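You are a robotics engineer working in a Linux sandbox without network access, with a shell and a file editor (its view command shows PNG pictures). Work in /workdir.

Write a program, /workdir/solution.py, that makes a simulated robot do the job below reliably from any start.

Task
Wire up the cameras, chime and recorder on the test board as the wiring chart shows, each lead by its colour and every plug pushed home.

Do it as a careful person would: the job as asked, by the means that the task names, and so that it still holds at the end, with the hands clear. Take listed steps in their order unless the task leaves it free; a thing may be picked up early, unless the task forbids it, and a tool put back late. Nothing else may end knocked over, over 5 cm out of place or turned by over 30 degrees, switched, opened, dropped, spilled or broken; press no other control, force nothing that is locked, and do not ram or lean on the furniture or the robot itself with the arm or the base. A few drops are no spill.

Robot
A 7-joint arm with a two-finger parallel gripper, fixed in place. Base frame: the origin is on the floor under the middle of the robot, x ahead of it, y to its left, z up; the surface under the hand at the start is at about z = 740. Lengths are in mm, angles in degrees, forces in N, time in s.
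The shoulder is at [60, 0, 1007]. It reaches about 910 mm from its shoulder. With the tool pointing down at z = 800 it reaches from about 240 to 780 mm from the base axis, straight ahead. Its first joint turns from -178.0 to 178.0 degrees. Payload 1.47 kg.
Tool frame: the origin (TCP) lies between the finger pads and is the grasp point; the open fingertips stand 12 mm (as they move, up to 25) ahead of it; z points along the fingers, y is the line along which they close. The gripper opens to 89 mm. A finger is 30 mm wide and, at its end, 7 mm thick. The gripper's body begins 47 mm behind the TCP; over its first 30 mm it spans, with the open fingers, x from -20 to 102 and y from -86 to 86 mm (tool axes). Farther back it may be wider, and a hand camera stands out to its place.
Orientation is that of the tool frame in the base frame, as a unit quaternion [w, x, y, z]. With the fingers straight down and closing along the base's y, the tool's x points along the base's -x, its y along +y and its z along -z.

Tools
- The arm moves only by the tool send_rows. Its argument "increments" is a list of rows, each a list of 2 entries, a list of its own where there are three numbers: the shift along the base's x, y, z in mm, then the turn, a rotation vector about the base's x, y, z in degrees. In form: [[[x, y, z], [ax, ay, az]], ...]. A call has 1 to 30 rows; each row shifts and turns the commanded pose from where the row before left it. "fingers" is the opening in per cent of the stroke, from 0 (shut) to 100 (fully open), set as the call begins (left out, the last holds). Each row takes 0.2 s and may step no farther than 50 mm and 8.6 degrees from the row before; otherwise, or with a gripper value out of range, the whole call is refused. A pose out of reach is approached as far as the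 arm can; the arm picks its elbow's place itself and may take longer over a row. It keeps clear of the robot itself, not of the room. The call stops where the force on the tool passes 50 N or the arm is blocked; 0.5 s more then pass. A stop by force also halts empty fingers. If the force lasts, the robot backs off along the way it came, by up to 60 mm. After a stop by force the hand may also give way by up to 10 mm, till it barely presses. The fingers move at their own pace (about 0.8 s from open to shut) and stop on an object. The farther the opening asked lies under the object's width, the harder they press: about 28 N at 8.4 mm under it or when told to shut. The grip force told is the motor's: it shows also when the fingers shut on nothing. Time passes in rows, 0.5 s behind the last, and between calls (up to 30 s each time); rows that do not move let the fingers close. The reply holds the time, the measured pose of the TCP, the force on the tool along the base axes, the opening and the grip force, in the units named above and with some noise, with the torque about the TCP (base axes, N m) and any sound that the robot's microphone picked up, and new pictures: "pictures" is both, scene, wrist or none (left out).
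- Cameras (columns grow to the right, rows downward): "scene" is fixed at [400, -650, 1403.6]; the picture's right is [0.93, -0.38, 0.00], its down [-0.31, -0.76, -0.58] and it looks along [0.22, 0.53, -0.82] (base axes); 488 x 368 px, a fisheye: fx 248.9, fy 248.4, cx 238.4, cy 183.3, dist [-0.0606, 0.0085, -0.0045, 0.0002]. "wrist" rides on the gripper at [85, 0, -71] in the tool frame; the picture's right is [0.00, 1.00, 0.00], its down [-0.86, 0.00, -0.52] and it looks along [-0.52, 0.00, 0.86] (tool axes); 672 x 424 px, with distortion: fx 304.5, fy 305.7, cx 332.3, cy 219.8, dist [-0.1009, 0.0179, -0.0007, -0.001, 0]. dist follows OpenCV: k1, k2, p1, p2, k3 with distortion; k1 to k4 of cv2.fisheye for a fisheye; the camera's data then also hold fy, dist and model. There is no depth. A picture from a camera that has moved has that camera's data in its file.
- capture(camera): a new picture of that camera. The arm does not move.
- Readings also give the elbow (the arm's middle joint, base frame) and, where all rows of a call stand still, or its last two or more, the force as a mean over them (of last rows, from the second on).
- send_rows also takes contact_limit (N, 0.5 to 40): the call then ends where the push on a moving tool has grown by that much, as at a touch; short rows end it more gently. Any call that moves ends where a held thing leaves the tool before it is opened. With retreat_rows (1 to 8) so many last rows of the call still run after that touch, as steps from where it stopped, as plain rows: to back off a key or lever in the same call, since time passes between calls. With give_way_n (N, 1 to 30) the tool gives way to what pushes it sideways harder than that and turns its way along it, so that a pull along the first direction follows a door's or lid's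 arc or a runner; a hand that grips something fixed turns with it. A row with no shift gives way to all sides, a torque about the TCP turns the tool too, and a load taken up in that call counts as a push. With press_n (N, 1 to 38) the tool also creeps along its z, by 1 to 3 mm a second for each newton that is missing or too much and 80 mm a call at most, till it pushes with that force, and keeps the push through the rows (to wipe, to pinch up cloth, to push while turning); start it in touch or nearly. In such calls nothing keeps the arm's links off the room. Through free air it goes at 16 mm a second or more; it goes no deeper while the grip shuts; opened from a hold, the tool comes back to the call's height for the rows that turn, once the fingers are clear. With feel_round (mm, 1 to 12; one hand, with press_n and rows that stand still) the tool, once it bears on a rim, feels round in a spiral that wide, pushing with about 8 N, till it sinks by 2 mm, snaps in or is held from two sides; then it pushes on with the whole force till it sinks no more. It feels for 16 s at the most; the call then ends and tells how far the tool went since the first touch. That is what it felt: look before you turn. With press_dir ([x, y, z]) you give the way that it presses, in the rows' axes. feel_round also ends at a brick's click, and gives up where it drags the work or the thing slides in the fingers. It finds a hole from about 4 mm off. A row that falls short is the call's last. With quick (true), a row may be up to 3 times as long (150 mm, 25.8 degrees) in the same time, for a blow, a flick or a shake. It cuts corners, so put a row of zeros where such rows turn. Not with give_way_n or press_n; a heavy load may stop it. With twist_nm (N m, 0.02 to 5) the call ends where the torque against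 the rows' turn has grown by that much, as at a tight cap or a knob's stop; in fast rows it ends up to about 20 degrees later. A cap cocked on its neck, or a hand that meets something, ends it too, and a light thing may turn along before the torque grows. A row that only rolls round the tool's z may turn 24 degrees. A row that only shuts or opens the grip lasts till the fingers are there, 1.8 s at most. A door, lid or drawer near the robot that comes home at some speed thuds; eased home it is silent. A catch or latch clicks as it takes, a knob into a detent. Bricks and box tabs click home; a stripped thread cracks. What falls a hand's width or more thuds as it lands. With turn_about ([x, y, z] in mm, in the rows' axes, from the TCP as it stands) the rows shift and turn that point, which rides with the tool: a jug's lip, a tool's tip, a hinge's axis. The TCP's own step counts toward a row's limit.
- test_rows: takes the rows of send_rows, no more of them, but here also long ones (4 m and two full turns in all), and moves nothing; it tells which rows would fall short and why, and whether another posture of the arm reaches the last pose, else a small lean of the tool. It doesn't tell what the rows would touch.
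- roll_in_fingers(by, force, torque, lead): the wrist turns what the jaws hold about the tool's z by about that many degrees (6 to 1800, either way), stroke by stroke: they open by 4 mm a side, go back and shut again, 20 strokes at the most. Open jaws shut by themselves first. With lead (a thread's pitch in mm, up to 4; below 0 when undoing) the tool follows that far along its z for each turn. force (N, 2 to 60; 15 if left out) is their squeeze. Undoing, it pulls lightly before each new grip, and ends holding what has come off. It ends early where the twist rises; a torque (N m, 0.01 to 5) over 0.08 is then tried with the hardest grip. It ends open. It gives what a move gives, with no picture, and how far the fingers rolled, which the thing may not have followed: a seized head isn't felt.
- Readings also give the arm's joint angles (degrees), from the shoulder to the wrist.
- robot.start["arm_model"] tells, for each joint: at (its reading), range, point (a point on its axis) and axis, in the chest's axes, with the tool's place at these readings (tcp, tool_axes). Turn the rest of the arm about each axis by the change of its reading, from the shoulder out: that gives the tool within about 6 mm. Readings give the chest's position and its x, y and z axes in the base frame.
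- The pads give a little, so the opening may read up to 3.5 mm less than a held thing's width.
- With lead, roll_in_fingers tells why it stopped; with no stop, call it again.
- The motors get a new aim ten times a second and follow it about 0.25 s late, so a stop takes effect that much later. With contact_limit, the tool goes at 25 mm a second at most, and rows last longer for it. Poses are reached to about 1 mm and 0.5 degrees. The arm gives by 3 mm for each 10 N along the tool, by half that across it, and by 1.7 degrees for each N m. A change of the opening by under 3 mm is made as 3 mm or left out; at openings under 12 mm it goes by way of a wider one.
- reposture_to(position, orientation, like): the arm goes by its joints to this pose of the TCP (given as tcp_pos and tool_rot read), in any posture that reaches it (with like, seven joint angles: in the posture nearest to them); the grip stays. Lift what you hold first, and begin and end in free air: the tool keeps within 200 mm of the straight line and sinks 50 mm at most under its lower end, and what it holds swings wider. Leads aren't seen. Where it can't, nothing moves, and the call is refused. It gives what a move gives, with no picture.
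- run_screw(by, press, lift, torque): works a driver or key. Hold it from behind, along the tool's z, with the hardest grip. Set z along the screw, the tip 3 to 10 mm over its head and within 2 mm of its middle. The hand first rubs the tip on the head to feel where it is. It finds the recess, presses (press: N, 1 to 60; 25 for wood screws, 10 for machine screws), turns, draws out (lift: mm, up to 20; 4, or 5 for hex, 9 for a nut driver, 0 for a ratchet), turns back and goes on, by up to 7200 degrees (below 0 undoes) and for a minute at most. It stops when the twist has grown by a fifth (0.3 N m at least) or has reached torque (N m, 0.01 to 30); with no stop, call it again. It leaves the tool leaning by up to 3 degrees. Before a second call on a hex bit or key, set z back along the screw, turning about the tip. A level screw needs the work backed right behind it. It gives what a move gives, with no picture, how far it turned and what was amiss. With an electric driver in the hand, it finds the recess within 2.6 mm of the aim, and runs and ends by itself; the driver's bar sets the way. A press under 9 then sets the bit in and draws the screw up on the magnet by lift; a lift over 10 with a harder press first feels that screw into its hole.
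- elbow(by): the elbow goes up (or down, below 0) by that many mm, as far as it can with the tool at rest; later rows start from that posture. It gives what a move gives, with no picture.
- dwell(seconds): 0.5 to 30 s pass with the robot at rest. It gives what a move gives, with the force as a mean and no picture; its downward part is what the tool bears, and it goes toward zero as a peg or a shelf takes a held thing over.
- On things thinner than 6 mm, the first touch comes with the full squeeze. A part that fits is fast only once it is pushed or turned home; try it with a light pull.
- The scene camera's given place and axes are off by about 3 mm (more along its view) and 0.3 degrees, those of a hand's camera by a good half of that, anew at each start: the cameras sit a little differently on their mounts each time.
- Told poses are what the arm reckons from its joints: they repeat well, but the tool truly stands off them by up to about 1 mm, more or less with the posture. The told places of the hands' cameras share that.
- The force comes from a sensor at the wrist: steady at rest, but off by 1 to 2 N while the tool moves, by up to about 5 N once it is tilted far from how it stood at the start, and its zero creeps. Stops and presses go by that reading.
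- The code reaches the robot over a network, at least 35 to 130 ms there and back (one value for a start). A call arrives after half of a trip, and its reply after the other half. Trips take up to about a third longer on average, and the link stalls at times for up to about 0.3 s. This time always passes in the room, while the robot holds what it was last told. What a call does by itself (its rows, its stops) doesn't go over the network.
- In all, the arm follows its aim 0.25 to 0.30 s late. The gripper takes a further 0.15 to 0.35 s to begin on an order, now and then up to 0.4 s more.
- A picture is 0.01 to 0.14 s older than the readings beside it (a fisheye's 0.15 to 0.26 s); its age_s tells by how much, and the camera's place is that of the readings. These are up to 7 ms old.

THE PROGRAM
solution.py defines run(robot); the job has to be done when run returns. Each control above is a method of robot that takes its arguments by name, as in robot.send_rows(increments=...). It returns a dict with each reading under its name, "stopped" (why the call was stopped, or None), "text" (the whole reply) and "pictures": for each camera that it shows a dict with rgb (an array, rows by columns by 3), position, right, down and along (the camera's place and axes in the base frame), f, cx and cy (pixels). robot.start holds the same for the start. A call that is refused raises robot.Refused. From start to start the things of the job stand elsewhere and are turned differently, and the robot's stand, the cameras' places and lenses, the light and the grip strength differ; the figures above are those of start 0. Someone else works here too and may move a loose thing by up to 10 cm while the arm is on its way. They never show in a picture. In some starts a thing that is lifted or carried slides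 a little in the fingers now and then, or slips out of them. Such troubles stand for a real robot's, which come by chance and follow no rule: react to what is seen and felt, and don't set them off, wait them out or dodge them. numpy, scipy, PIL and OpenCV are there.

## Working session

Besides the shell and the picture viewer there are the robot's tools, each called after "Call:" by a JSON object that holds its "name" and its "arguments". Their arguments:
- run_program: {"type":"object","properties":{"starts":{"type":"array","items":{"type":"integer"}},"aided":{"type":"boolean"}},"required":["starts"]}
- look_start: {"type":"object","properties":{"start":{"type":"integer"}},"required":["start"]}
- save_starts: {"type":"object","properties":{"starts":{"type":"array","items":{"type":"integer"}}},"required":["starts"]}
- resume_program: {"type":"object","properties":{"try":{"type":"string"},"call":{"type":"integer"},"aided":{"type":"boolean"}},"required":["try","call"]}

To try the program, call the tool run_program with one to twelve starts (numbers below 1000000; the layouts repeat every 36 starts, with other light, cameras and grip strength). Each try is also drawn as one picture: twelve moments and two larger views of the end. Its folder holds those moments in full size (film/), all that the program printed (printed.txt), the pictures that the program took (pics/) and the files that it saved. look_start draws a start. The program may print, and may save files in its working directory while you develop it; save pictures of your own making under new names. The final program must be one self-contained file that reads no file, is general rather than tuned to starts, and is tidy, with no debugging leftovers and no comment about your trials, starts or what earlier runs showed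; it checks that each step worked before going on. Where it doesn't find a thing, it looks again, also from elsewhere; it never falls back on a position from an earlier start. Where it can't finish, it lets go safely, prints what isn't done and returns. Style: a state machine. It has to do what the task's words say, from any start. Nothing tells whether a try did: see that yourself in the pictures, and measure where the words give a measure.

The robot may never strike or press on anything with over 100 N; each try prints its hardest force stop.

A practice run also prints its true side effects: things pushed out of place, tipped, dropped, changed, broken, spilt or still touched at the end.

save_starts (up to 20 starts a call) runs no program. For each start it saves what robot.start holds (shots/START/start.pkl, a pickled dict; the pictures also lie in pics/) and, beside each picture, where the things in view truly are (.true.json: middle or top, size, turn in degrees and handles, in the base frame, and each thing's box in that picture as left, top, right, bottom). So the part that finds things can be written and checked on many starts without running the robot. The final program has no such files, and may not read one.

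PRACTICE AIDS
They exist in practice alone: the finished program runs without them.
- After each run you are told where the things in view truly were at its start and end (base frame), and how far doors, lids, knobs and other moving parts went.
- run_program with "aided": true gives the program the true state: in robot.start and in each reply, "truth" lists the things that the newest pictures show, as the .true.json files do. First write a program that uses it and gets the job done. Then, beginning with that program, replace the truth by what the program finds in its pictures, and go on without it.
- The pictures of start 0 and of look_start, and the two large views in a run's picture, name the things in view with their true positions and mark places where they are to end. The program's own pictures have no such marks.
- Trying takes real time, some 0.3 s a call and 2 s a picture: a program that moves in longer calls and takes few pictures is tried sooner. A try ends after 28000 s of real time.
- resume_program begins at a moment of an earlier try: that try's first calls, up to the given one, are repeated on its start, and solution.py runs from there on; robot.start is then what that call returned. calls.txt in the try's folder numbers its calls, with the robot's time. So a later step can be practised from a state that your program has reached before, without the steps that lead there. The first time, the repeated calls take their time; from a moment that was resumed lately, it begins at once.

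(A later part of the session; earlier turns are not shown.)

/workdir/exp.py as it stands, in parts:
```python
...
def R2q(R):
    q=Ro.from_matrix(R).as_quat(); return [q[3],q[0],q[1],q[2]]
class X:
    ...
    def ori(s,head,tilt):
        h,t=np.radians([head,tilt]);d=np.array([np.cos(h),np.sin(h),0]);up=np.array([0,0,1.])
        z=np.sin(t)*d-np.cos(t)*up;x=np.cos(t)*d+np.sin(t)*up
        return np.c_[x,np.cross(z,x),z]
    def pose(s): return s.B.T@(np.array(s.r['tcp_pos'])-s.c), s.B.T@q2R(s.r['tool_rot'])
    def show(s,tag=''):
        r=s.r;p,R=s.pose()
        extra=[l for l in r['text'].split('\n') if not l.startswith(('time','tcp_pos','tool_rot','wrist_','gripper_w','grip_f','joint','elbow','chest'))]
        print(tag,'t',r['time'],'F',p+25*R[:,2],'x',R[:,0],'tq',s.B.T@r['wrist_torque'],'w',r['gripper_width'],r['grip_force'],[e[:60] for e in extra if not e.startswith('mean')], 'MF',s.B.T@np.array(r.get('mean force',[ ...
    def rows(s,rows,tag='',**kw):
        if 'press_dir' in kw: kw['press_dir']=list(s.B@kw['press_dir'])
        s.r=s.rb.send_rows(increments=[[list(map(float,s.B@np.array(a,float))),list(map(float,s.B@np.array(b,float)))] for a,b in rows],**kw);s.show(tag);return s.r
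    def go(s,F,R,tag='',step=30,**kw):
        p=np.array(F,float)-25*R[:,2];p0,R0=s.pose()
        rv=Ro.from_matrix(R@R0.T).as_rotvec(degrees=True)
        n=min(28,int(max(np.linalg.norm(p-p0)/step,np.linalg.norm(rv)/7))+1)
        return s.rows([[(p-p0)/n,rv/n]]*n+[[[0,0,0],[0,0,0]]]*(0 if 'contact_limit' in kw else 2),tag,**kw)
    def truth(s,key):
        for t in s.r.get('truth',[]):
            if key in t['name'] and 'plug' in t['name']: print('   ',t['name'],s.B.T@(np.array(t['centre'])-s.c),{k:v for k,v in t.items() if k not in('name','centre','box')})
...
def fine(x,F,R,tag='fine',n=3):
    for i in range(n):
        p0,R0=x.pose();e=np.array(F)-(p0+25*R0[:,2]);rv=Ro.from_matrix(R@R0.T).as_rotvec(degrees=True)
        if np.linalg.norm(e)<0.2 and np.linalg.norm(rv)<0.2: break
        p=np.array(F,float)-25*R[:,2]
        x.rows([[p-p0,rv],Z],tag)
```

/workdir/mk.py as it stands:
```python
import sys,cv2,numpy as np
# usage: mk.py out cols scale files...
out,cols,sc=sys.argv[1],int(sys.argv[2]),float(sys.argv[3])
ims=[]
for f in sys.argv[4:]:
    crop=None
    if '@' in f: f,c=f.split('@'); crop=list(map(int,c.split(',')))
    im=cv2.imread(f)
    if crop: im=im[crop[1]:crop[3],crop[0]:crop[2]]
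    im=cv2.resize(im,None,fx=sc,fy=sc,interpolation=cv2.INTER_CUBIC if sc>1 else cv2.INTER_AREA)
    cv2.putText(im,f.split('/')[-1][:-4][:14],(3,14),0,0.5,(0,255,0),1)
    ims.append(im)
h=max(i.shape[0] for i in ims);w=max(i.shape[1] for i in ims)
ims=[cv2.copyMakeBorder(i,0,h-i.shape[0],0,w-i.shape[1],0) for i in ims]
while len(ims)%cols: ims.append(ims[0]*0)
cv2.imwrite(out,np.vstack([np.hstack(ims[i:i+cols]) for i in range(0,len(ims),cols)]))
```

Call:
{"name": "run_program", "arguments": {"starts": [0], "aided": true}}

```text
start 0: the program ran to its end; ended at 118 s after 60 calls; force stops 0; side effects: none; picture: runs/007_start0/film.png
truly, at the start (base frame, mm): black lead middle [208.0, 534.0, 750.0]; white lead middle [152.0, 478.0, 750.0]; red lead middle [357.0, 330.0, 750.0]; red usb plug middle [290.0, 425.0, 752.0], turned 45.0 degrees; red round plug middle [262.0, 396.0, 753.0], turned 45.0 degrees; blue lead middle [563.0, 183.0, 751.0]; blue network plug middle [494.0, 279.0, 754.0], turned 45.0 degrees; blue network plug middle [466.0, 251.0, 754.0], turned 45.0 degrees; yellow lead middle [506.0, 126.0, 751.0]; yellow network plug middle [437.0, 222.0, 754.0], turned 45.0 degrees; yellow network plug middle [409.0, 194.0, 754.0], turned 45.0 degrees; test board middle [387.0, 406.0, 799.0], turned -45.0 degrees; light switch rocker middle [378.0, 802.0, 1193.0], turned to 7.0 degrees (shut -7.0, open 7.0)
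truly, at the end (base frame, mm): black lead middle [214.0, 542.0, 750.0]; black usb plug middle [148.0, 638.0, 752.0], turned 45.0 degrees; black small usb plug middle [120.0, 609.0, 752.0], turned 44.0 degrees; white lead middle [158.0, 485.0, 750.0]; white usb plug middle [91.0, 581.0, 752.0], turned 45.0 degrees; red lead middle [364.0, 338.0, 750.0]; red usb plug middle [298.0, 434.0, 752.0], turned 45.0 degrees; red round plug middle [269.0, 405.0, 754.0], turned 44.0 degrees; blue lead middle [567.0, 189.0, 751.0]; blue network plug middle [472.0, 258.0, 754.0], turned 44.0 degrees; yellow lead middle [510.0, 132.0, 751.0]; yellow network plug middle [443.0, 230.0, 754.0], turned 44.0 degrees; yellow network plug middle [415.0, 202.0, 754.0], turned 44.0 degrees; test board middle [396.0, 415.0, 799.0], turned -45.0 degrees; light switch rocker middle [378.0, 802.0, 1193.0], turned to 7.0 degrees (shut -7.0, open 7.0); dome camera leaflet middle [306.0, 654.0, 533.0], turned -45.0 degrees
truly, parts that move: light switch rocker turns from -7 (shut) to 7 (open) degrees: 7 at the start, 7 to 7 on the way, 7 at the end
4.27   61.5    20.09] x [0.   0.98 0.2 ] tq [-0.08 -0.09 -0.06] w 0.0 22.4 [] MF [  2.74 -13.13   4.56]
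push3 t 84.0 F [-204.35   61.55   20.16] x [0.   0.98 0.19] tq [-0.16 -0.09 -0.1 ] w 0.0 21.9 [] MF [  4.59 -17.65   6.51]
push4 t 85.3 F [-204.35   61.54   20.14] x [0.   0.98 0.19] tq [-0.23 -0.14 -0.13] w 0.0 22.0 [] MF [  5.91 -22.18   8.29]
push5 t 86.5 F [-204.25   61.55   20.23] x [0.   0.98 0.18] tq [-0.24 -0.17 -0.14] w 0.0 21.9 [] MF [  6.32 -24.91   9.22]
push6 t 87.8 F [-204.36   61.51   20.3 ] x [-0.    0.98  0.18] tq [-0.33 -0.2  -0.16] w 0.0 21.7 [] MF [  7.54 -29.64  10.86]
 t 89.2 F [-203.33   23.87   19.19] x [0.   0.97 0.23] tq [0.06 0.02 0.01] w 0.0 22.9 [] MF [-0.04 -1.19  0.19]
 t 91.1 F [-203.62   -0.45  130.3 ] x [-0.    0.94  0.34] tq [0.1  0.1  0.05] w 0.0 22.6 [] MF [ 0.49 -1.06  0.14]
BOARD [(array([ 0.09, 12.73, 51.  ]), -45.0)]
 t 94.4 F [119.76   0.48 100.16] x [0.   0.98 0.21] tq [0.06 0.03 0.01] w 0.0 22.6 [] MF [ 0.39 -0.19 -0.31]
 t 96.0 F [120.32  30.11  19.26] x [0.   0.98 0.21] tq [ 0.12 -0.05 -0.01] w 0.0 22.8 [] MF [ 0.21 -0.47 -0.23]
touch t 101.9 F [119.76  58.94  19.3 ] x [-0.    0.98  0.2 ] tq [ 0.04 -0.    0.01] w 0.0 22.6 ['stopped in row 26: the force on the tool changed by as much '] MF [0. 0. 0.]
push0 t 103.2 F [119.91  58.98  19.18] x [-0.    0.98  0.19] tq [0.01 0.02 0.  ] w 0.0 22.2 [] MF [-0.05 -5.74  2.18]
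push1 t 104.4 F [119.97  59.03  19.25] x [-0.    0.98  0.19] tq [-0.1   0.04  0.02] w 0.0 21.6 [] MF [ -0.39 -10.38   2.92]
push2 t 105.7 F [119.97  59.03  19.25] x [0.   0.98 0.19] tq [-0.11  0.01  0.01] w 0.0 22.0 [] MF [ -0.15 -14.22   5.81]
push3 t 106.9 F [120.    58.97  19.24] x [0.   0.98 0.19] tq [-0.16  0.06  0.02] w 0.0 22.1 [] MF [ -0.42 -19.34   8.19]
 t 108.4 F [120.7   17.64  20.34] x [0.   0.97 0.22] tq [0.06 0.01 0.  ] w 0.0 22.5 [] MF [-0.1  -0.79  0.34]
 t 110.2 F [119.84   1.12 129.83] x [-0.    0.94  0.34] tq [0.17 0.08 0.03] w 0.0 22.3 [] MF [ 0.39 -1.36  0.46]
BOARD [(array([ 0.09, 12.73, 51.  ]), -45.0)]
 t 112.5 F [249.67  89.6  151.  ] x [-0.    0.94  0.34] tq [0.09 0.08 0.04] w 0.0 22.7 [] MF [ 0.67 -0.38 -0.1 ]
BOARD [(array([ 0.09, 12.73, 51.  ]), -45.0)]
 t 115.4 F [ -0.08  89.93 149.5 ] x [-0.    0.94  0.34] tq [0.13 0.06 0.03] w 0.0 22.4 [] MF [-0.02 -0.89  0.02]
BOARD [(array([ 0.09, 12.73, 51.  ]), -45.0)]
 t 118.3 F [-250.06   89.68  150.4 ] x [0.   0.94 0.34] tq [ 0.08 -0.02  0.01] w 0.0 23.3 [] MF [-0.22 -0.57  0.22]
BOARD [(array([ 0.09, 12.73, 51.  ]), -45.0)]
```

```bash
cd /workdir; sed -E 's/ x \[[^]]*\]//; s/ tq \[[^]]*\]//; s/ t [0-9.]+ / /; s/ +/ /g; s/ w [0-9.]+ [0-9.]+//; s/ \[\] / /' runs/007_start0/printed.txt | grep -v "^ F" | head -42 | cut -c1-70 | paste - - ; P=runs/007_start0/pics; F=$(ls $P/*wrist.png | tail -3); python3 mk.py tmp/a.png 3 0.9 $(ls $P/*wrist.png | sed -n 2,4p) $(ls -r $P/*wrist.png | head -3)
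```

```text
rep F [ 40.15 -91.35 226.59] MF [0. 0. 0.]	BOARD [(array([ 0., 0., 51.]), -45.0)]
BOARD [(array([ 0., 0., 51.]), -45.0)]	BOARD [(array([ 0., 0., 51.]), -45.0)]
touch F [-50.14 47.51 20.24] ['stopped in row 17: the force on the too	push0 F [-50.19 47.51 20.12] MF [ 0.84 -5.32 2.2 ]
push1 F [-50.2 47.59 20.2 ] MF [ 2.23 -9.81 4.37]	push2 F [-50.22 47.55 20.19] MF [ 2.42 -13.18 5.88]
push3 F [-50.47 49.61 19.37] MF [ 1.88 -13.7 5.27]	push4 F [-50.97 50.91 19.47] MF [ 1.62 -14.2 4.21]
push5 F [-50.97 52.33 19.57] MF [ 0.84 -14.74 4.94]	push6 F [-51.34 55.24 18.87] MF [ 0.73 -14.26 4.12]
push7 F [-51.49 58.28 18.88] MF [ 0.45 -10.84 2.08]	push8 F [-51.53 58.99 18.57] MF [ 0.65 -14.32 4.16]
push9 F [-51.57 59. 18.56] MF [ 1.85 -18.14 6.05]	push10 F [-51.56 59.03 18.64] MF [ 2.56 -23.12 8.38]
push11 F [-51.56 59.02 18.62] MF [ 2.46 -25.98 9.5 ]	push12 F [-51.58 59.01 18.69] MF [ 2.94 -31.07 11.5 ]
BOARD [(array([-0.63, 10.61, 51. ]), -46.0)]	touch F [323.07 53. 19.19] ['stopped in row 22: the force on the tool 
push0 F [323.56 53.03 19.39] MF [-0.04 -5.11 0.52]	push1 F [323.52 53.08 19.38] MF [ -1.15 -10.29 3.37]
push2 F [323.99 54.71 19.18] MF [ -1.53 -11.89 3.7 ]	push3 F [324.36 56.06 19.18] MF [ -1.65 -13.2 4.31]
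push4 F [324.61 57.62 18.86] MF [ -1.4 -13.55 4.32]	push5 F [324.52 57.64 18.96] MF [ -1.31 -15.34 4.28]
push6 F [324.65 57.62 19.03] MF [ -2.95 -20.42 6.46]	push7 F [324.61 57.68 19.01] MF [ -4.36 -25.81 8.83]
BOARD [(array([ 0.09, 12.73, 51. ]), -45.0)]	touch F [-204.58 61.55 20.04] ['stopped in row 28: the force on the to
push0 F [-204.25 61.56 20.01] MF [ 1.06 -5.43 1.78]	push1 F [-204.27 61.51 20.1 ] MF [ 1.35 -8.28 2.72]
push2 F [-204.27 61.5 20.09] MF [ 2.74 -13.13 4.56]	push3 F [-204.35 61.55 20.16] MF [ 4.59 -17.65 6.51]
push4 F [-204.35 61.54 20.14] MF [ 5.91 -22.18 8.29]	push5 F [-204.25 61.55 20.23] MF [ 6.32 -24.91 9.22]
push6 F [-204.36 61.51 20.3 ] MF [ 7.54 -29.64 10.86]	BOARD [(array([ 0.09, 12.73, 51. ]), -45.0)]
touch F [119.76 58.94 19.3 ] ['stopped in row 26: the force on the too	push0 F [119.91 58.98 19.18] MF [-0.05 -5.74 2.18]
push1 F [119.97 59.03 19.25] MF [ -0.39 -10.38 2.92]	push2 F [119.97 59.03 19.25] MF [ -0.15 -14.22 5.81]
```

View /workdir/tmp/a.png

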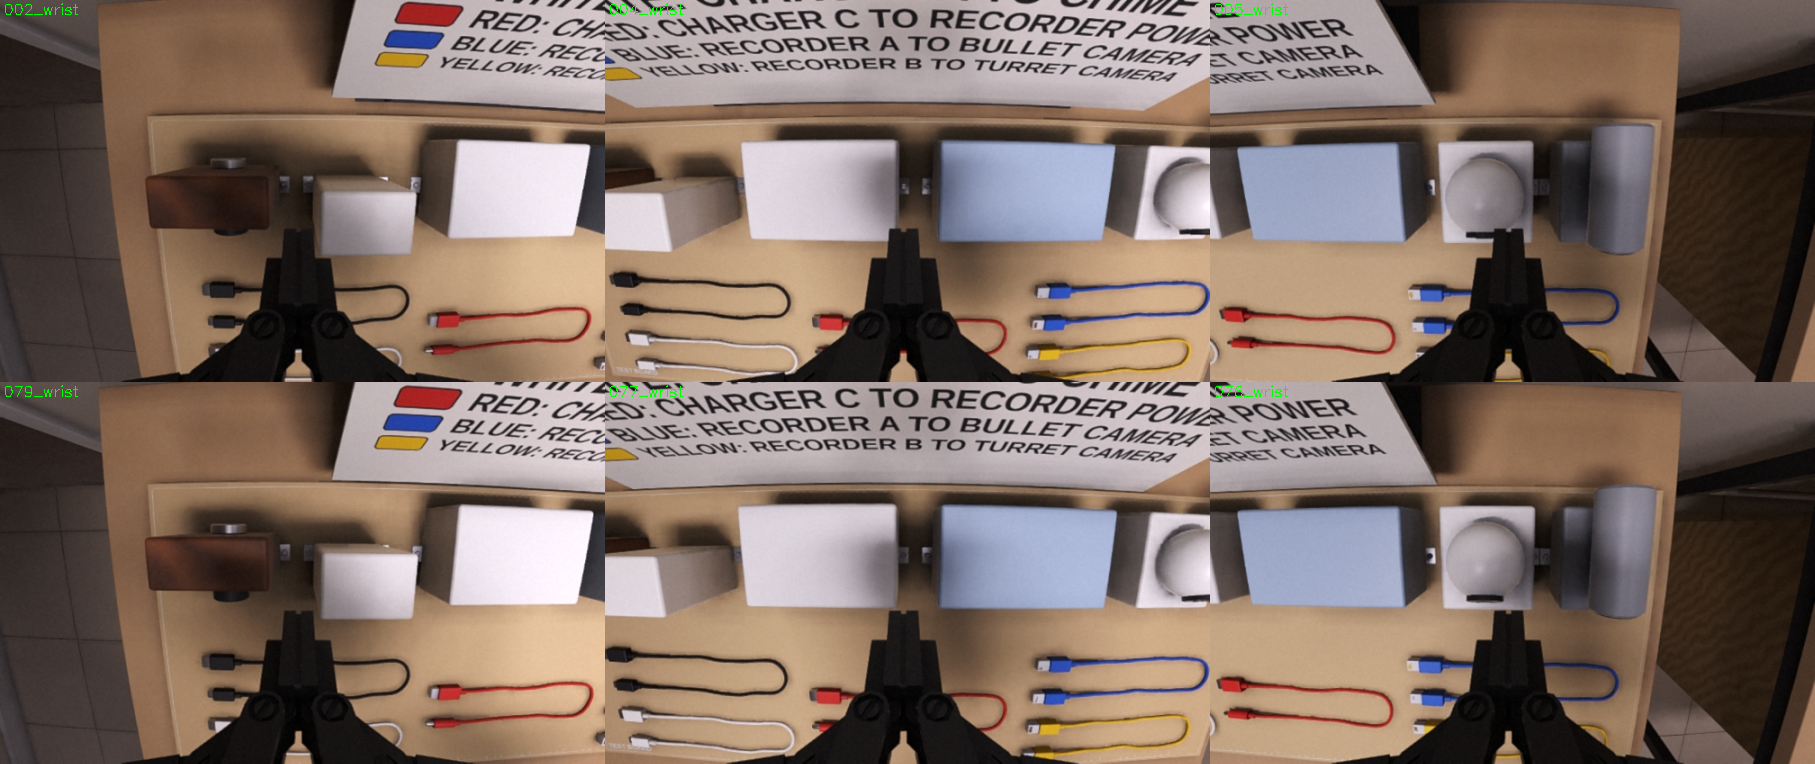

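```bash
cd /workdir
cat > solution.py <<'E'
import sys; sys.path.insert(0,'/workdir')
from exp import *
def run(robot):
    x=X(robot)
    R=x.ori(90,12)
    x.r=robot.reposture_to(position=list(x.c+x.B@[40,-100,250]),orientation=R2q(x.B@R),like=[40,0,0,110,0,70,0]);x.show('rep')
    t=12;s,c=np.sin(np.radians(t)),np.cos(np.radians(t))
    for u in (-50,140,-120):
        x.go([u,30,50],R,fingers=0)
        x.go([u,38,18],R)
        x.go([u,75,18],R,'brace',step=2,contact_limit=22)
        x.go([u,35,30],R)
    seen={}
    for name,u0,v0,L,h,nose,su,dz,du in (('red usb',-82,-42,43,9,9,-30.3,0,0),('red round',-82,-82,44,11,9.5,50.7,0,0),
        ('black usb',-331,-2,43,9,9,-67.2,0,1.5),('black small',-331,-42,38,8,6.5,-308.6,0,0),('white usb',-331,-82,43,9,9,-104.3,1.5,0),('white small',-331,-122,38,8,6.5,-204.1,0,0),
        ('blue',165,-2,45,12,13,322.9,0,0),('blue',220,-42,45,12,13,98.5,0,2.5),('yellow',165,-82,45,12,13,236,0,0),('yellow',165,-122,45,12,13,142.5,-2.5,0)):
        print('=====',name)
        x.go([u0,-60,200],x.ori(90,25),fingers=32,pictures='wrist')
        C=[(x.B.T@(np.array(tt['centre'])-x.c),tt) for tt in x.r['truth'] if name in tt['name'] and 'plug' in tt['name']]
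        C=[cc for cc in C if cc[0][2]<20]
        q,tt=min(C,key=lambda cc:np.linalg.norm(cc[0][:2]-[u0,v0]))
        print(q,tt)
        head=(tt['yaw']+90+44.6-90)%180+90
        d=np.array([np.cos(np.radians(head)),np.sin(np.radians(head)),0])
        R=x.ori(head,t)
        F=q+d*(L/2-nose-2-15*c);F[2]=0.8+15*s
        x.go(F+[0,0,70],R,pictures='wrist')
        x.go(F+[0,0,20],R,pictures='wrist')
        x.go(F,R,step=5)
        x.rows([Z]*3,'grip',fingers=0,pictures='wrist')
        p,R0=x.pose();F=p+25*R0[:,2]
        x.go(F+[0,0,60],R,step=10,pictures='wrist')
        R=x.ori(90,t)
        G=np.array([su+du,73.3-2-15*c,38-h/2+F[2]+dz])
        x.go(G+[0,-50,25],x.ori(90,35),step=15,pictures='wrist')
        x.go(G+[0,-nose-3,0],R,step=10);fine(x,G+[0,-nose-3,0],R,n=1)
        x.rows([Z]*3,'zero',pictures='wrist');x.truth(name)
        x.go(G+[0,-nose+4,0],R,'touch',step=1,contact_limit=5)
        x.rows([Z]*3,'feel',press_n=24,press_dir=[0,1,0],feel_round=3,pictures='wrist')
        x.rows([Z]*3,'open',fingers=30);x.truth(name)
        p,R=x.pose()
        x.go(p+25*R[:,2]+[0,-5,50],R)
        x.go([su,-40,70],x.ori(90,35),pictures='wrist');x.truth(name)
    x.go([0,-80,300],x.ori(90,30),pictures='wrist')
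E
```

```text
(no output)
```

Call:
{"name": "run_program", "arguments": {"starts": [0], "aided": true}}

```text
start 0: the program ran to its end; ended at 401 s after 164 calls; force stops 0; side effects: none; picture: runs/008_start0/film.png
truly, at the start (base frame, mm): black lead middle [208.0, 534.0, 750.0]; white lead middle [152.0, 478.0, 750.0]; red lead middle [357.0, 330.0, 750.0]; red usb plug middle [290.0, 425.0, 752.0], turned 45.0 degrees; red round plug middle [262.0, 396.0, 753.0], turned 45.0 degrees; blue lead middle [563.0, 183.0, 751.0]; blue network plug middle [494.0, 279.0, 754.0], turned 45.0 degrees; blue network plug middle [466.0, 251.0, 754.0], turned 45.0 degrees; yellow lead middle [506.0, 126.0, 751.0]; yellow network plug middle [437.0, 222.0, 754.0], turned 45.0 degrees; yellow network plug middle [409.0, 194.0, 754.0], turned 45.0 degrees; test board middle [387.0, 406.0, 799.0], turned -45.0 degrees; light switch rocker middle [378.0, 802.0, 1193.0], turned to 7.0 degrees (shut -7.0, open 7.0)
truly, at the end (base frame, mm): black lead middle [235.0, 513.0, 764.0]; black usb plug middle [383.0, 498.0, 786.0], turned -47.0 degrees; black small usb plug middle [212.0, 668.0, 786.0], turned -42.0 degrees; white lead middle [246.0, 480.0, 764.0]; white usb plug middle [357.0, 524.0, 786.0], turned -46.0 degrees; white small usb plug middle [286.0, 594.0, 786.0], turned -43.0 degrees; red lead middle [407.0, 356.0, 766.0]; red usb plug middle [410.0, 471.0, 786.0], turned -43.0 degrees; red round plug middle [467.0, 414.0, 786.0], turned -45.0 degrees; blue lead middle [535.0, 223.0, 764.0]; blue network plug middle [658.0, 220.0, 786.0], turned -44.0 degrees; blue network plug middle [503.0, 381.0, 786.0], turned -43.0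 degrees; yellow lead middle [488.0, 237.0, 767.0]; yellow network plug middle [597.0, 287.0, 786.0], turned -45.0 degrees; yellow network plug middle [534.0, 351.0, 786.0], turned -44.0 degrees; test board middle [396.0, 414.0, 799.0], turned -45.0 degrees
truly, parts that move: light switch rocker turns from -7 (shut) to 7 (open) degrees: 7 at the start, 7 to 7 on the way, 7 at the end
 0.09  0.28 -0.75]
 t 372.4 F [ 160.98 -124.69    4.13] x [-0.98  0.06  0.2 ] tq [0.   0.03 0.  ] w 26.8 0.0 [] MF [ 0.01  0.04 -0.42]
grip t 374.0 F [ 160.98 -124.69    4.23] x [-0.98  0.06  0.2 ] tq [-0.03  0.03  0.01] w 14.0 27.8 [] MF [ 0.16  0.01 -0.37]
 t 376.3 F [ 161.01 -124.27   64.17] x [-0.98  0.06  0.21] tq [-0.01 -0.01  0.  ] w 14.0 27.3 [] MF [-0.11 -0.06 -0.23]
 t 380.0 F [142.16   6.59  59.05] x [-0.    0.82  0.58] tq [ 0.2  -0.    0.01] w 14.0 28.5 [] MF [ 0.24 -1.11 -0.16]
 t 382.0 F [142.87  40.01  33.71] x [0.   0.98 0.2 ] tq [0.09 0.03 0.02] w 14.0 27.8 [] MF [ 0.36 -0.5  -0.52]
fine t 383.1 F [142.39  40.68  33.46] x [0.   0.98 0.21] tq [0.11 0.08 0.03] w 14.0 27.3 [] MF [0. 0. 0.]
zero t 384.3 F [142.39  40.82  33.56] x [0.   0.98 0.21] tq [0.13 0.08 0.02] w 14.0 27.7 [] MF [ 0.71 -0.69 -0.56]
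    yellow network plug [233.08  62.72  38.  ] {'size': [14.0, 12.0, 45.0], 'yaw': -45.0, 'tilt': 89, 'foot_top_z': [780.0, 793.0]}
    yellow network plug [142.47  47.8   35.  ] {'size': [14.0, 12.0, 45.0], 'yaw': -44.0, 'tilt': 92, 'foot_top_z': [776.0, 790.0]}
touch t 386.3 F [142.13  43.79  33.36] x [0.   0.98 0.21] tq [0.07 0.01 0.01] w 14.0 27.9 ['stopped in row 7: the force on the tool changed by as much a'] MF [0. 0. 0.]
feel t 392.9 F [143.69  56.81  37.91] x [-0.01  0.99  0.13] tq [ 0.08  0.09 -0.02] w 14.0 28.6 ['the tool went since the first touch: [11.7, 9.3, 4.8]', 'heard: snap', 'stopped in row 3: it sank and bears again, or is held from t'] MF [ 0.1  -9.39  1.24]
open t 394.5 F [143.05  57.74  37.61] x [-0.01  0.99  0.13] tq [0.1  0.1  0.02] w 26.8 0.0 [] MF [ 0.69 -1.43 -0.02]
    yellow network plug [233.08  62.72  38.  ] {'size': [14.0, 12.0, 45.0], 'yaw': -45.0, 'tilt': 89, 'foot_top_z': [780.0, 793.0]}
    yellow network plug [143.29  64.06  38.  ] {'size': [14.0, 12.0, 45.0], 'yaw': -44.0, 'tilt': 89, 'foot_top_z': [780.0, 793.0]}
 t 396.0 F [143.38  52.43  87.21] x [-0.01  0.99  0.13] tq [0.05 0.05 0.02] w 26.8 0.1 [] MF [ 0.36 -0.51 -0.12]
 t 397.9 F [142.18 -40.28  70.  ] x [-0.    0.82  0.57] tq [ 0.21 -0.02  0.01] w 26.8 0.0 [] MF [ 0.12 -1.72  0.15]
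    yellow network plug [233.08  62.72  38.  ] {'size': [14.0, 12.0, 45.0], 'yaw': -45.0, 'tilt': 89, 'foot_top_z': [780.0, 793.0]}
    yellow network plug [143.29  64.06  38.  ] {'size': [14.0, 12.0, 45.0], 'yaw': -44.0, 'tilt': 89, 'foot_top_z': [780.0, 793.0]}
 t 400.9 F [  0.01 -79.9  299.9 ] x [0.   0.86 0.5 ] tq [0.14 0.04 0.04] w 26.8 0.2 [] MF [ 0.24 -1.44 -0.1 ]
```

```bash
cd /workdir; sed -E 's/ tq \[[^]]*\]//; s/ +/ /g; s/ w [0-9.]+ [0-9.]+//; s/ \[\] / /; s/the tool went since the first touch://; s/stopped in row [0-9]+: //; s/.size.: [^]]*\], //; s/, .(foot|box).*//' runs/008_start0/printed.txt | grep -E "^(=|\[|brace|touch|feel|grip)" | cut -c1-170; P=runs/008_start0/pics; ls $P | grep -c png; A=($(ls $P/*wrist.png)); python3 mk.py tmp/a.png 3 0.9 ${A[21]} ${A[31]} ${A[41]} ${A[51]} ${A[71]} ${A[81]} ${A[91]} ${A[-1]} ${A[-2]}
```

```text
brace t 11.6 F [-50.25 58.72 17.2 ] x [-0.01 0.98 0.2 ] ['the force on the tool changed by as much '] MF [0. 0. 0.]
brace t 20.4 F [140.4 55.3 18.58] x [0. 0.98 0.19] ['the force on the tool changed by as much '] MF [0. 0. 0.]
brace t 30.0 F [-120.86 59.94 17.8 ] x [-0. 0.98 0.2 ] ['the force on the tool changed by as much '] MF [0. 0. 0.]
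===== red usb
[-84.45 -43.96 4. ] {'name': 'red usb plug', 'centre': [296.0, 434.0, 752.0], 'yaw': 45.0, 'tilt': 90
grip t 42.9 F [-80.9 -44.41 4.25] x [-0.98 0.01 0.21] MF [-0.23 -0.09 0.04]
touch t 56.6 F [-30.74 49.68 37.83] x [0. 0.98 0.2 ] ['the force on the tool changed by as much a'] MF [0. 0. 0.]
feel t 61.0 F [-30.82 56.93 40.04] x [0.01 0.99 0.11] [' [6.3, 6.4, 2.3]', 'heard: snap', 'it sank and bears again, or is held from t'] MF [ 0.34 -11.48 2.38]
===== red round
[-85.44 -84.26 6. ] {'name': 'red round plug', 'centre': [267.0, 406.0, 754.0], 'yaw': 44.0, 'tilt': 90
grip t 78.9 F [-81.04 -83.99 3.77] x [-0.98 0.02 0.21] MF [-0.16 -0.37 0.14]
touch t 91.9 F [50.24 46.94 36.62] x [-0. 0.98 0.2 ] ['the force on the tool changed by as much a'] MF [0. 0. 0.]
feel t 97.7 F [50.16 55.99 35.92] x [0.01 1. 0.04] [' [8.9, 8.4, 0.2]', 'heard: snap', 'it sank and bears again, or is held from t'] MF [ -0.19 -12.63 1.3 ]
===== black usb
[-333.05 0.2 4. ] {'name': 'black usb plug', 'centre': [150.0, 640.0, 752.0], 'yaw': 45.0, 'tilt': 90
grip t 116.1 F [-329.09 0.1 3.84] x [-0.98 0.01 0.21] MF [-0.44 0. -0.07]
touch t 129.4 F [-66.64 47.77 37.37] x [0. 0.98 0.21] ['the force on the tool changed by as much a'] MF [0. 0. 0.]
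feel t 133.3 F [-67.41 56.67 39.37] x [0.01 0.99 0.12] [' [6.4, 7.9, 2.2]', 'heard: snap', 'it sank and bears again, or is held from t'] MF [ -0.81 -10.86 2.8 ]
===== black small
[-263.3 -36.35 4. ] {'name': 'black small usb plug', 'centre': [174.0, 565.0, 752.0], 'yaw': 33.0, 'tilt': 90
grip t 151.9 F [-259.92 -37.32 4.38] x [-0.95 0.21 0.21] MF [0.16 0.41 0.44]
touch t 165.3 F [-308.28 53.87 38.16] x [-0.01 0.98 0.21] MF [0. 0. 0.]
feel t 173.4 F [-309.75 62.2 41.13] x [0. 1. 0.05] [' [6.7, 6.9, 3.2]', 'heard: snap', 'it sank and bears again, or is held from t'] MF [ 0.23 -10.29 2.28]
===== white usb
[-335.03 -80.39 4. ] {'name': 'white usb plug', 'centre': [92.0, 584.0, 752.0], 'yaw': 45.0, 'tilt': 90
grip t 189.5 F [-330.89 -80.19 3.95] x [-0.98 0.01 0.21] MF [-0.21 -0.05 -0.14]
touch t 202.9 F [-104.3 50.42 38. ] x [-0. 0.98 0.2 ] MF [0. 0. 0.]
feel t 206.7 F [-104.55 57.92 38.78] x [0.01 0.99 0.15] [' [5.2, 5.8, 1.1]', 'heard: snap', 'it sank and bears again, or is held from t'] MF [ 0.14 -10.83 1.5 ]
===== white small
[-321.16 -118.68 4. ] {'name': 'white small usb plug', 'centre': [75.0, 547.0, 752.0], 'yaw': 36.0, 'tilt': 90
grip t 223.2 F [-317.02 -119.68 4.04] x [-0.97 0.16 0.21] MF [ 0. 0.33 -0.02]
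touch t 236.4 F [-204.38 52.52 38.1 ] x [0. 0.98 0.2 ] MF [0. 0. 0.]
feel t 242.8 F [-204.87 59.39 40.83] x [0.01 1. 0.04] [' [6.0, 8.0, 3.4]', 'heard: snap', 'it sank and bears again, or is held from t'] MF [ 0.35 -12.02 1.73]
===== blue
[163.29 -7.5 6. ] {'name': 'blue network plug', 'centre': [498.0, 286.0, 754.0], 'yaw': 45.0, 'tilt': 90
grip t 260.8 F [169.73 -7.83 3.94] x [-0.98 0.01 0.21] MF [-0.09 0.18 -0.31]
touch t 273.2 F [322.69 43.57 35.75] x [-0. 0.98 0.21] ['the force on the tool changed by as much a'] MF [0. 0. 0.]
feel t 287.5 F [323.59 53.15 37.54] x [-0. 1. 0.06] [' [8.8, 7.5, 2.2]', 'it sank and bears again, or is held from t'] MF [ -1.29 -10.2 0.61]
===== blue
[223.17 -39.74 6. ] {'name': 'blue network plug', 'centre': [518.0, 221.0, 754.0], 'yaw': 35.0, 'tilt': 90
grip t 303.8 F [230.78 -40.93 4.04] x [-0.96 0.18 0.21] MF [-0.08 0.21 0.01]
touch t 316.2 F [99.95 45.27 35.44] x [-0. 0.98 0.21] ['the force on the tool changed by as much a'] MF [0. 0. 0.]
feel t 319.9 F [99.18 56.83 37.56] x [0. 0.99 0.14] [' [7.0, 7.6, 1.6]', 'heard: snap', 'it sank and bears again, or is held from t'] MF [ -0.64 -10.04 1.69]
===== yellow
[161.34 -85.27 6. ] {'name': 'yellow network plug', 'centre': [442.0, 232.0, 754.0], 'yaw': 46.0, 'tilt': 90
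grip t 336.0 F [168.63 -83.44 5.37] x [-0.98 -0.01 0.21] MF [-0.97 2.3 1.69]
touch t 348.7 F [235.67 43.29 37.05] x [0. 0.98 0.21] ['the force on the tool changed by as much a'] MF [0. 0. 0.]
feel t 357.7 F [233.31 56.52 37.65] x [-0. 0.99 0.1 ] [' [10.0, 12.0, 1.0]', 'heard: snap', 'it sank and bears again, or is held from t'] MF [-1.51 -9.51 0.86]
===== yellow
[ 153.99 -124.82 6. ] {'name': 'yellow network plug', 'centre': [409.0, 209.0, 754.0], 'yaw': 42.0, 'tilt': 90
grip t 374.0 F [ 160.98 -124.69 4.23] x [-0.98 0.06 0.2 ] MF [ 0.16 0.01 -0.37]
touch t 386.3 F [142.13 43.79 33.36] x [0. 0.98 0.21] ['the force on the tool changed by as much a'] MF [0. 0. 0.]
feel t 392.9 F [143.69 56.81 37.91] x [-0.01 0.99 0.13] [' [11.7, 9.3, 4.8]', 'heard: snap', 'it sank and bears again, or is held from t'] MF [ 0.1 -9.39 1.24]
93
```

View /workdir/tmp/a.png

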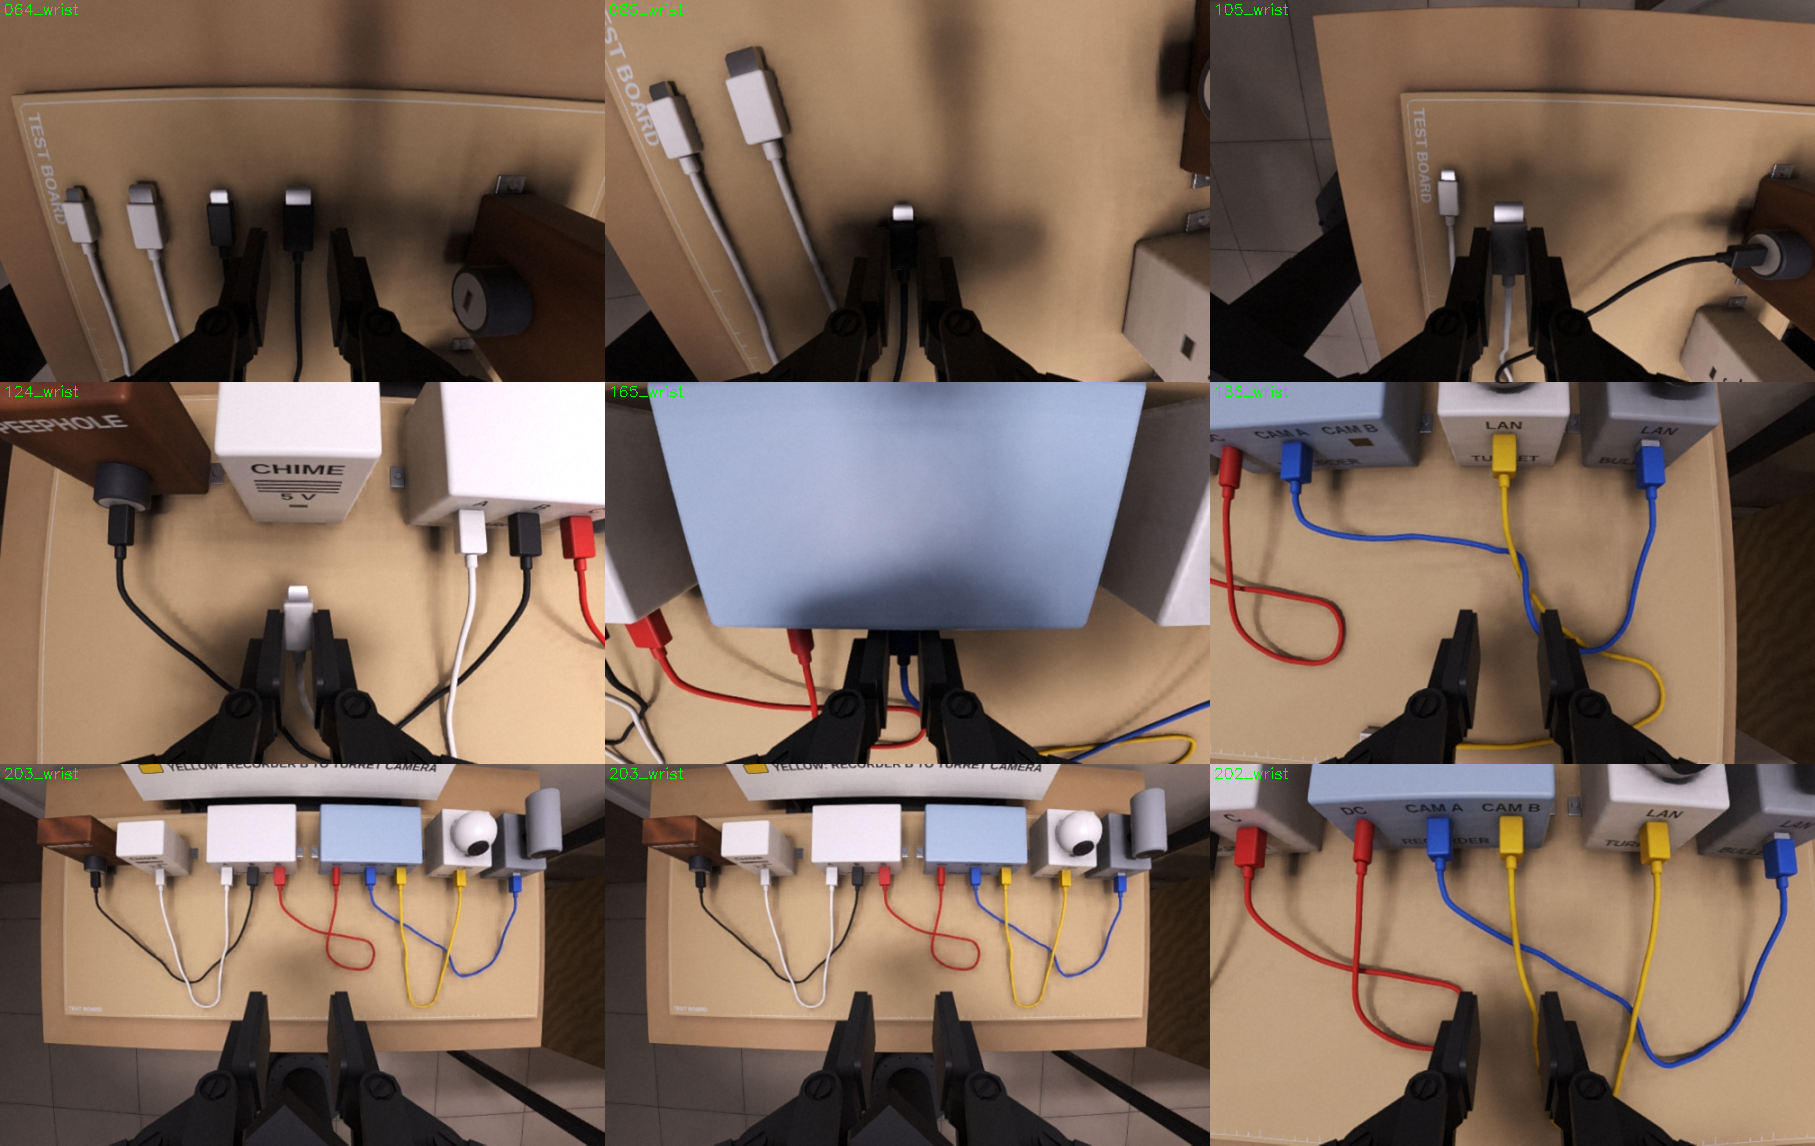

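```bash
cd /workdir
ls -l --time-style=full-iso runs/008_start0/{solution.py,film.png,calls.txt} runs/006_start0/{solution.py,film.png} runs/007_start0/{solution.py,film.png} runs/008_start0/pics/{000,203}_wrist.png| awk '{print $7,$9}'; sed -n '104,116p' runs/008_start0/calls.txt; grep -n "=====" runs/008_start0/printed.txt | head -20;  grep -E "^(zero|touch)" runs/008_start0/printed.txt | cut -c1-50
```

```text
00:00:00.000000000 runs/006_start0/film.png
04:48:20.694325972 runs/006_start0/solution.py
00:00:00.000000000 runs/007_start0/film.png
04:59:14.290822427 runs/007_start0/solution.py
00:00:00.000000000 runs/008_start0/calls.txt
00:00:00.000000000 runs/008_start0/film.png
00:00:00.000000000 runs/008_start0/pics/000_wrist.png
00:00:00.000000000 runs/008_start0/pics/203_wrist.png
05:04:40.365641278 runs/008_start0/solution.py
104 252.0 s send_rows
105 255.6 s send_rows
106 257.1 s send_rows
107 259.0 s send_rows
108 260.8 s send_rows
109 263.1 s send_rows
110 267.0 s send_rows
111 269.1 s send_rows
112 270.1 s send_rows
113 271.4 s send_rows
114 273.2 s send_rows
115 287.5 s send_rows
116 289.1 s send_rows
14:===== red usb
34:===== red round
54:===== black usb
74:===== black small
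93:===== white usb
113:===== white small
132:===== blue
153:===== blue
174:===== yellow
194:===== yellow
zero t 54.2 F [-30.55  44.84  38.14] x [-0.    0.9
touch t 56.6 F [-30.74  49.68  37.83] x [0.   0.98
zero t 89.9 F [50.2  44.04 36.74] x [-0.    0.98  
touch t 91.9 F [50.24 46.94 36.62] x [-0.    0.98 
zero t 127.7 F [-65.02  45.85  36.97] x [0.   0.98
touch t 129.4 F [-66.64  47.77  37.37] x [0.   0.9
zero t 163.2 F [-308.83   47.1    38.63] x [0.   0
touch t 165.3 F [-308.28   53.87   38.16] x [-0.01
zero t 200.6 F [-104.35   44.41   38.77] x [-0.   
touch t 202.9 F [-104.3    50.42   38.  ] x [-0.  
zero t 234.4 F [-203.6    47.42   38.06] x [-0.   
touch t 236.4 F [-204.38   52.52   38.1 ] x [0.   
zero t 271.4 F [322.6   40.58  35.75] x [-0.    0.
touch t 273.2 F [322.69  43.57  35.75] x [-0.    0
zero t 313.9 F [100.98  39.67  36.94] x [0.   0.98
touch t 316.2 F [99.95 45.27 35.44] x [-0.    0.98
zero t 346.8 F [236.57  40.39  37.35] x [0.   0.98
touch t 348.7 F [235.67  43.29  37.05] x [0.   0.9
zero t 384.3 F [142.39  40.82  33.56] x [0.   0.98
touch t 386.3 F [142.13  43.79  33.36] x [0.   0.9
```

```bash
cd /workdir
cat > solution.py <<'E'
import sys; sys.path.insert(0,'/workdir')
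from exp import *
def run(robot):
    x=X(robot)
    R=x.ori(90,12)
    x.r=robot.reposture_to(position=list(x.c+x.B@[40,-100,200]),orientation=R2q(x.B@R),like=[40,0,0,110,0,70,0]);x.show('rep')
    t=12;s,c=np.sin(np.radians(t)),np.cos(np.radians(t))
    for u,v,f in ((-50,43,22),(323,46,20),(-204,54,22)):
        x.go([u,v-15,60],R,fingers=0,step=45)
        x.go([u,v,18],R)
        x.go([u,v+35,18],R,'brace',step=5,contact_limit=f)
        x.rows([[[0,-20,0],[0,0,0]],[[0,-10,40],[0,0,0]]])
    name,u0,v0,L,h,nose,su=('blue',165,-2,45,12,13,323.3)
    x.go([u0,-30,100],x.ori(180,t),fingers=32,pictures='wrist',step=45)
    C=[(x.B.T@(np.array(tt['centre'])-x.c),tt) for tt in x.r['truth'] if name in tt['name'] and 'plug' in tt['name']]
    q,tt=min(C,key=lambda cc:np.linalg.norm(cc[0][:2]-[u0,v0]));print(q)
    d=np.array([-1,0,0.]);R=x.ori(180,t)
    F=q+d*(L/2-nose-2-15*c);F[2]=0.8+15*s
    x.go(F+[0,0,20],R)
    x.go(F,R,step=8)
    x.rows([Z],'grip',fingers=0)
    p,R0=x.pose();F=p+25*R0[:,2]
    x.go(F+[0,0,50],R,step=20)
    R=x.ori(90,t)
    G=np.array([su,73.3-2-15*c,38-h/2+F[2]])
    x.go(G+[0,-30,10],R,step=25)
    for V in range(1,7):
        print('=== V',V)
        x.go(G+[0,-nose-3,0],R,'pre',step=10)
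        x.rows([[[0,3,0],[0,0,0]]]*4,'enter',contact_limit=6)
        if V==1: x.rows([[[0,3,0],[0,0,0]]]*8,'push',contact_limit=24)
        if V==2: x.rows([[[0.3,3,0.6],[0,0,0]]]*8,'push',contact_limit=24)
        if V==3: x.rows([[[0,3,0],[0,0,0]]]*8,'push',contact_limit=24,give_way_n=2)
        if V==4: x.rows([Z]*10,'push',press_n=24,press_dir=[0,1,0])
        if V==5: x.rows([Z]*3,'push',press_n=24,press_dir=[0,1,0],feel_round=3,turn_about=list(x.B@(25*R[:,2]+[0,25,0])))
        if V==6:
            for k in range(8):
                f=x.B.T@np.array(x.r.get('mean force',[0,0,0]))
                r=x.rows([[[f[0]*.2,2,f[2]*.2],[0,0,0]],Z,Z],'step')
                if 'snap' in r['text']: break
        x.rows([Z]*2,'after',pictures='wrist');x.truth('blue')
        if V<6:
            for k in range(5):
                r=x.rows([[[0,-2.5,0],[0,0,0]]]*2+[Z,Z],'pull')
                if x.pose()[0][1]+25*s<G[1]-6: break
E
```

```text
(no output)
```

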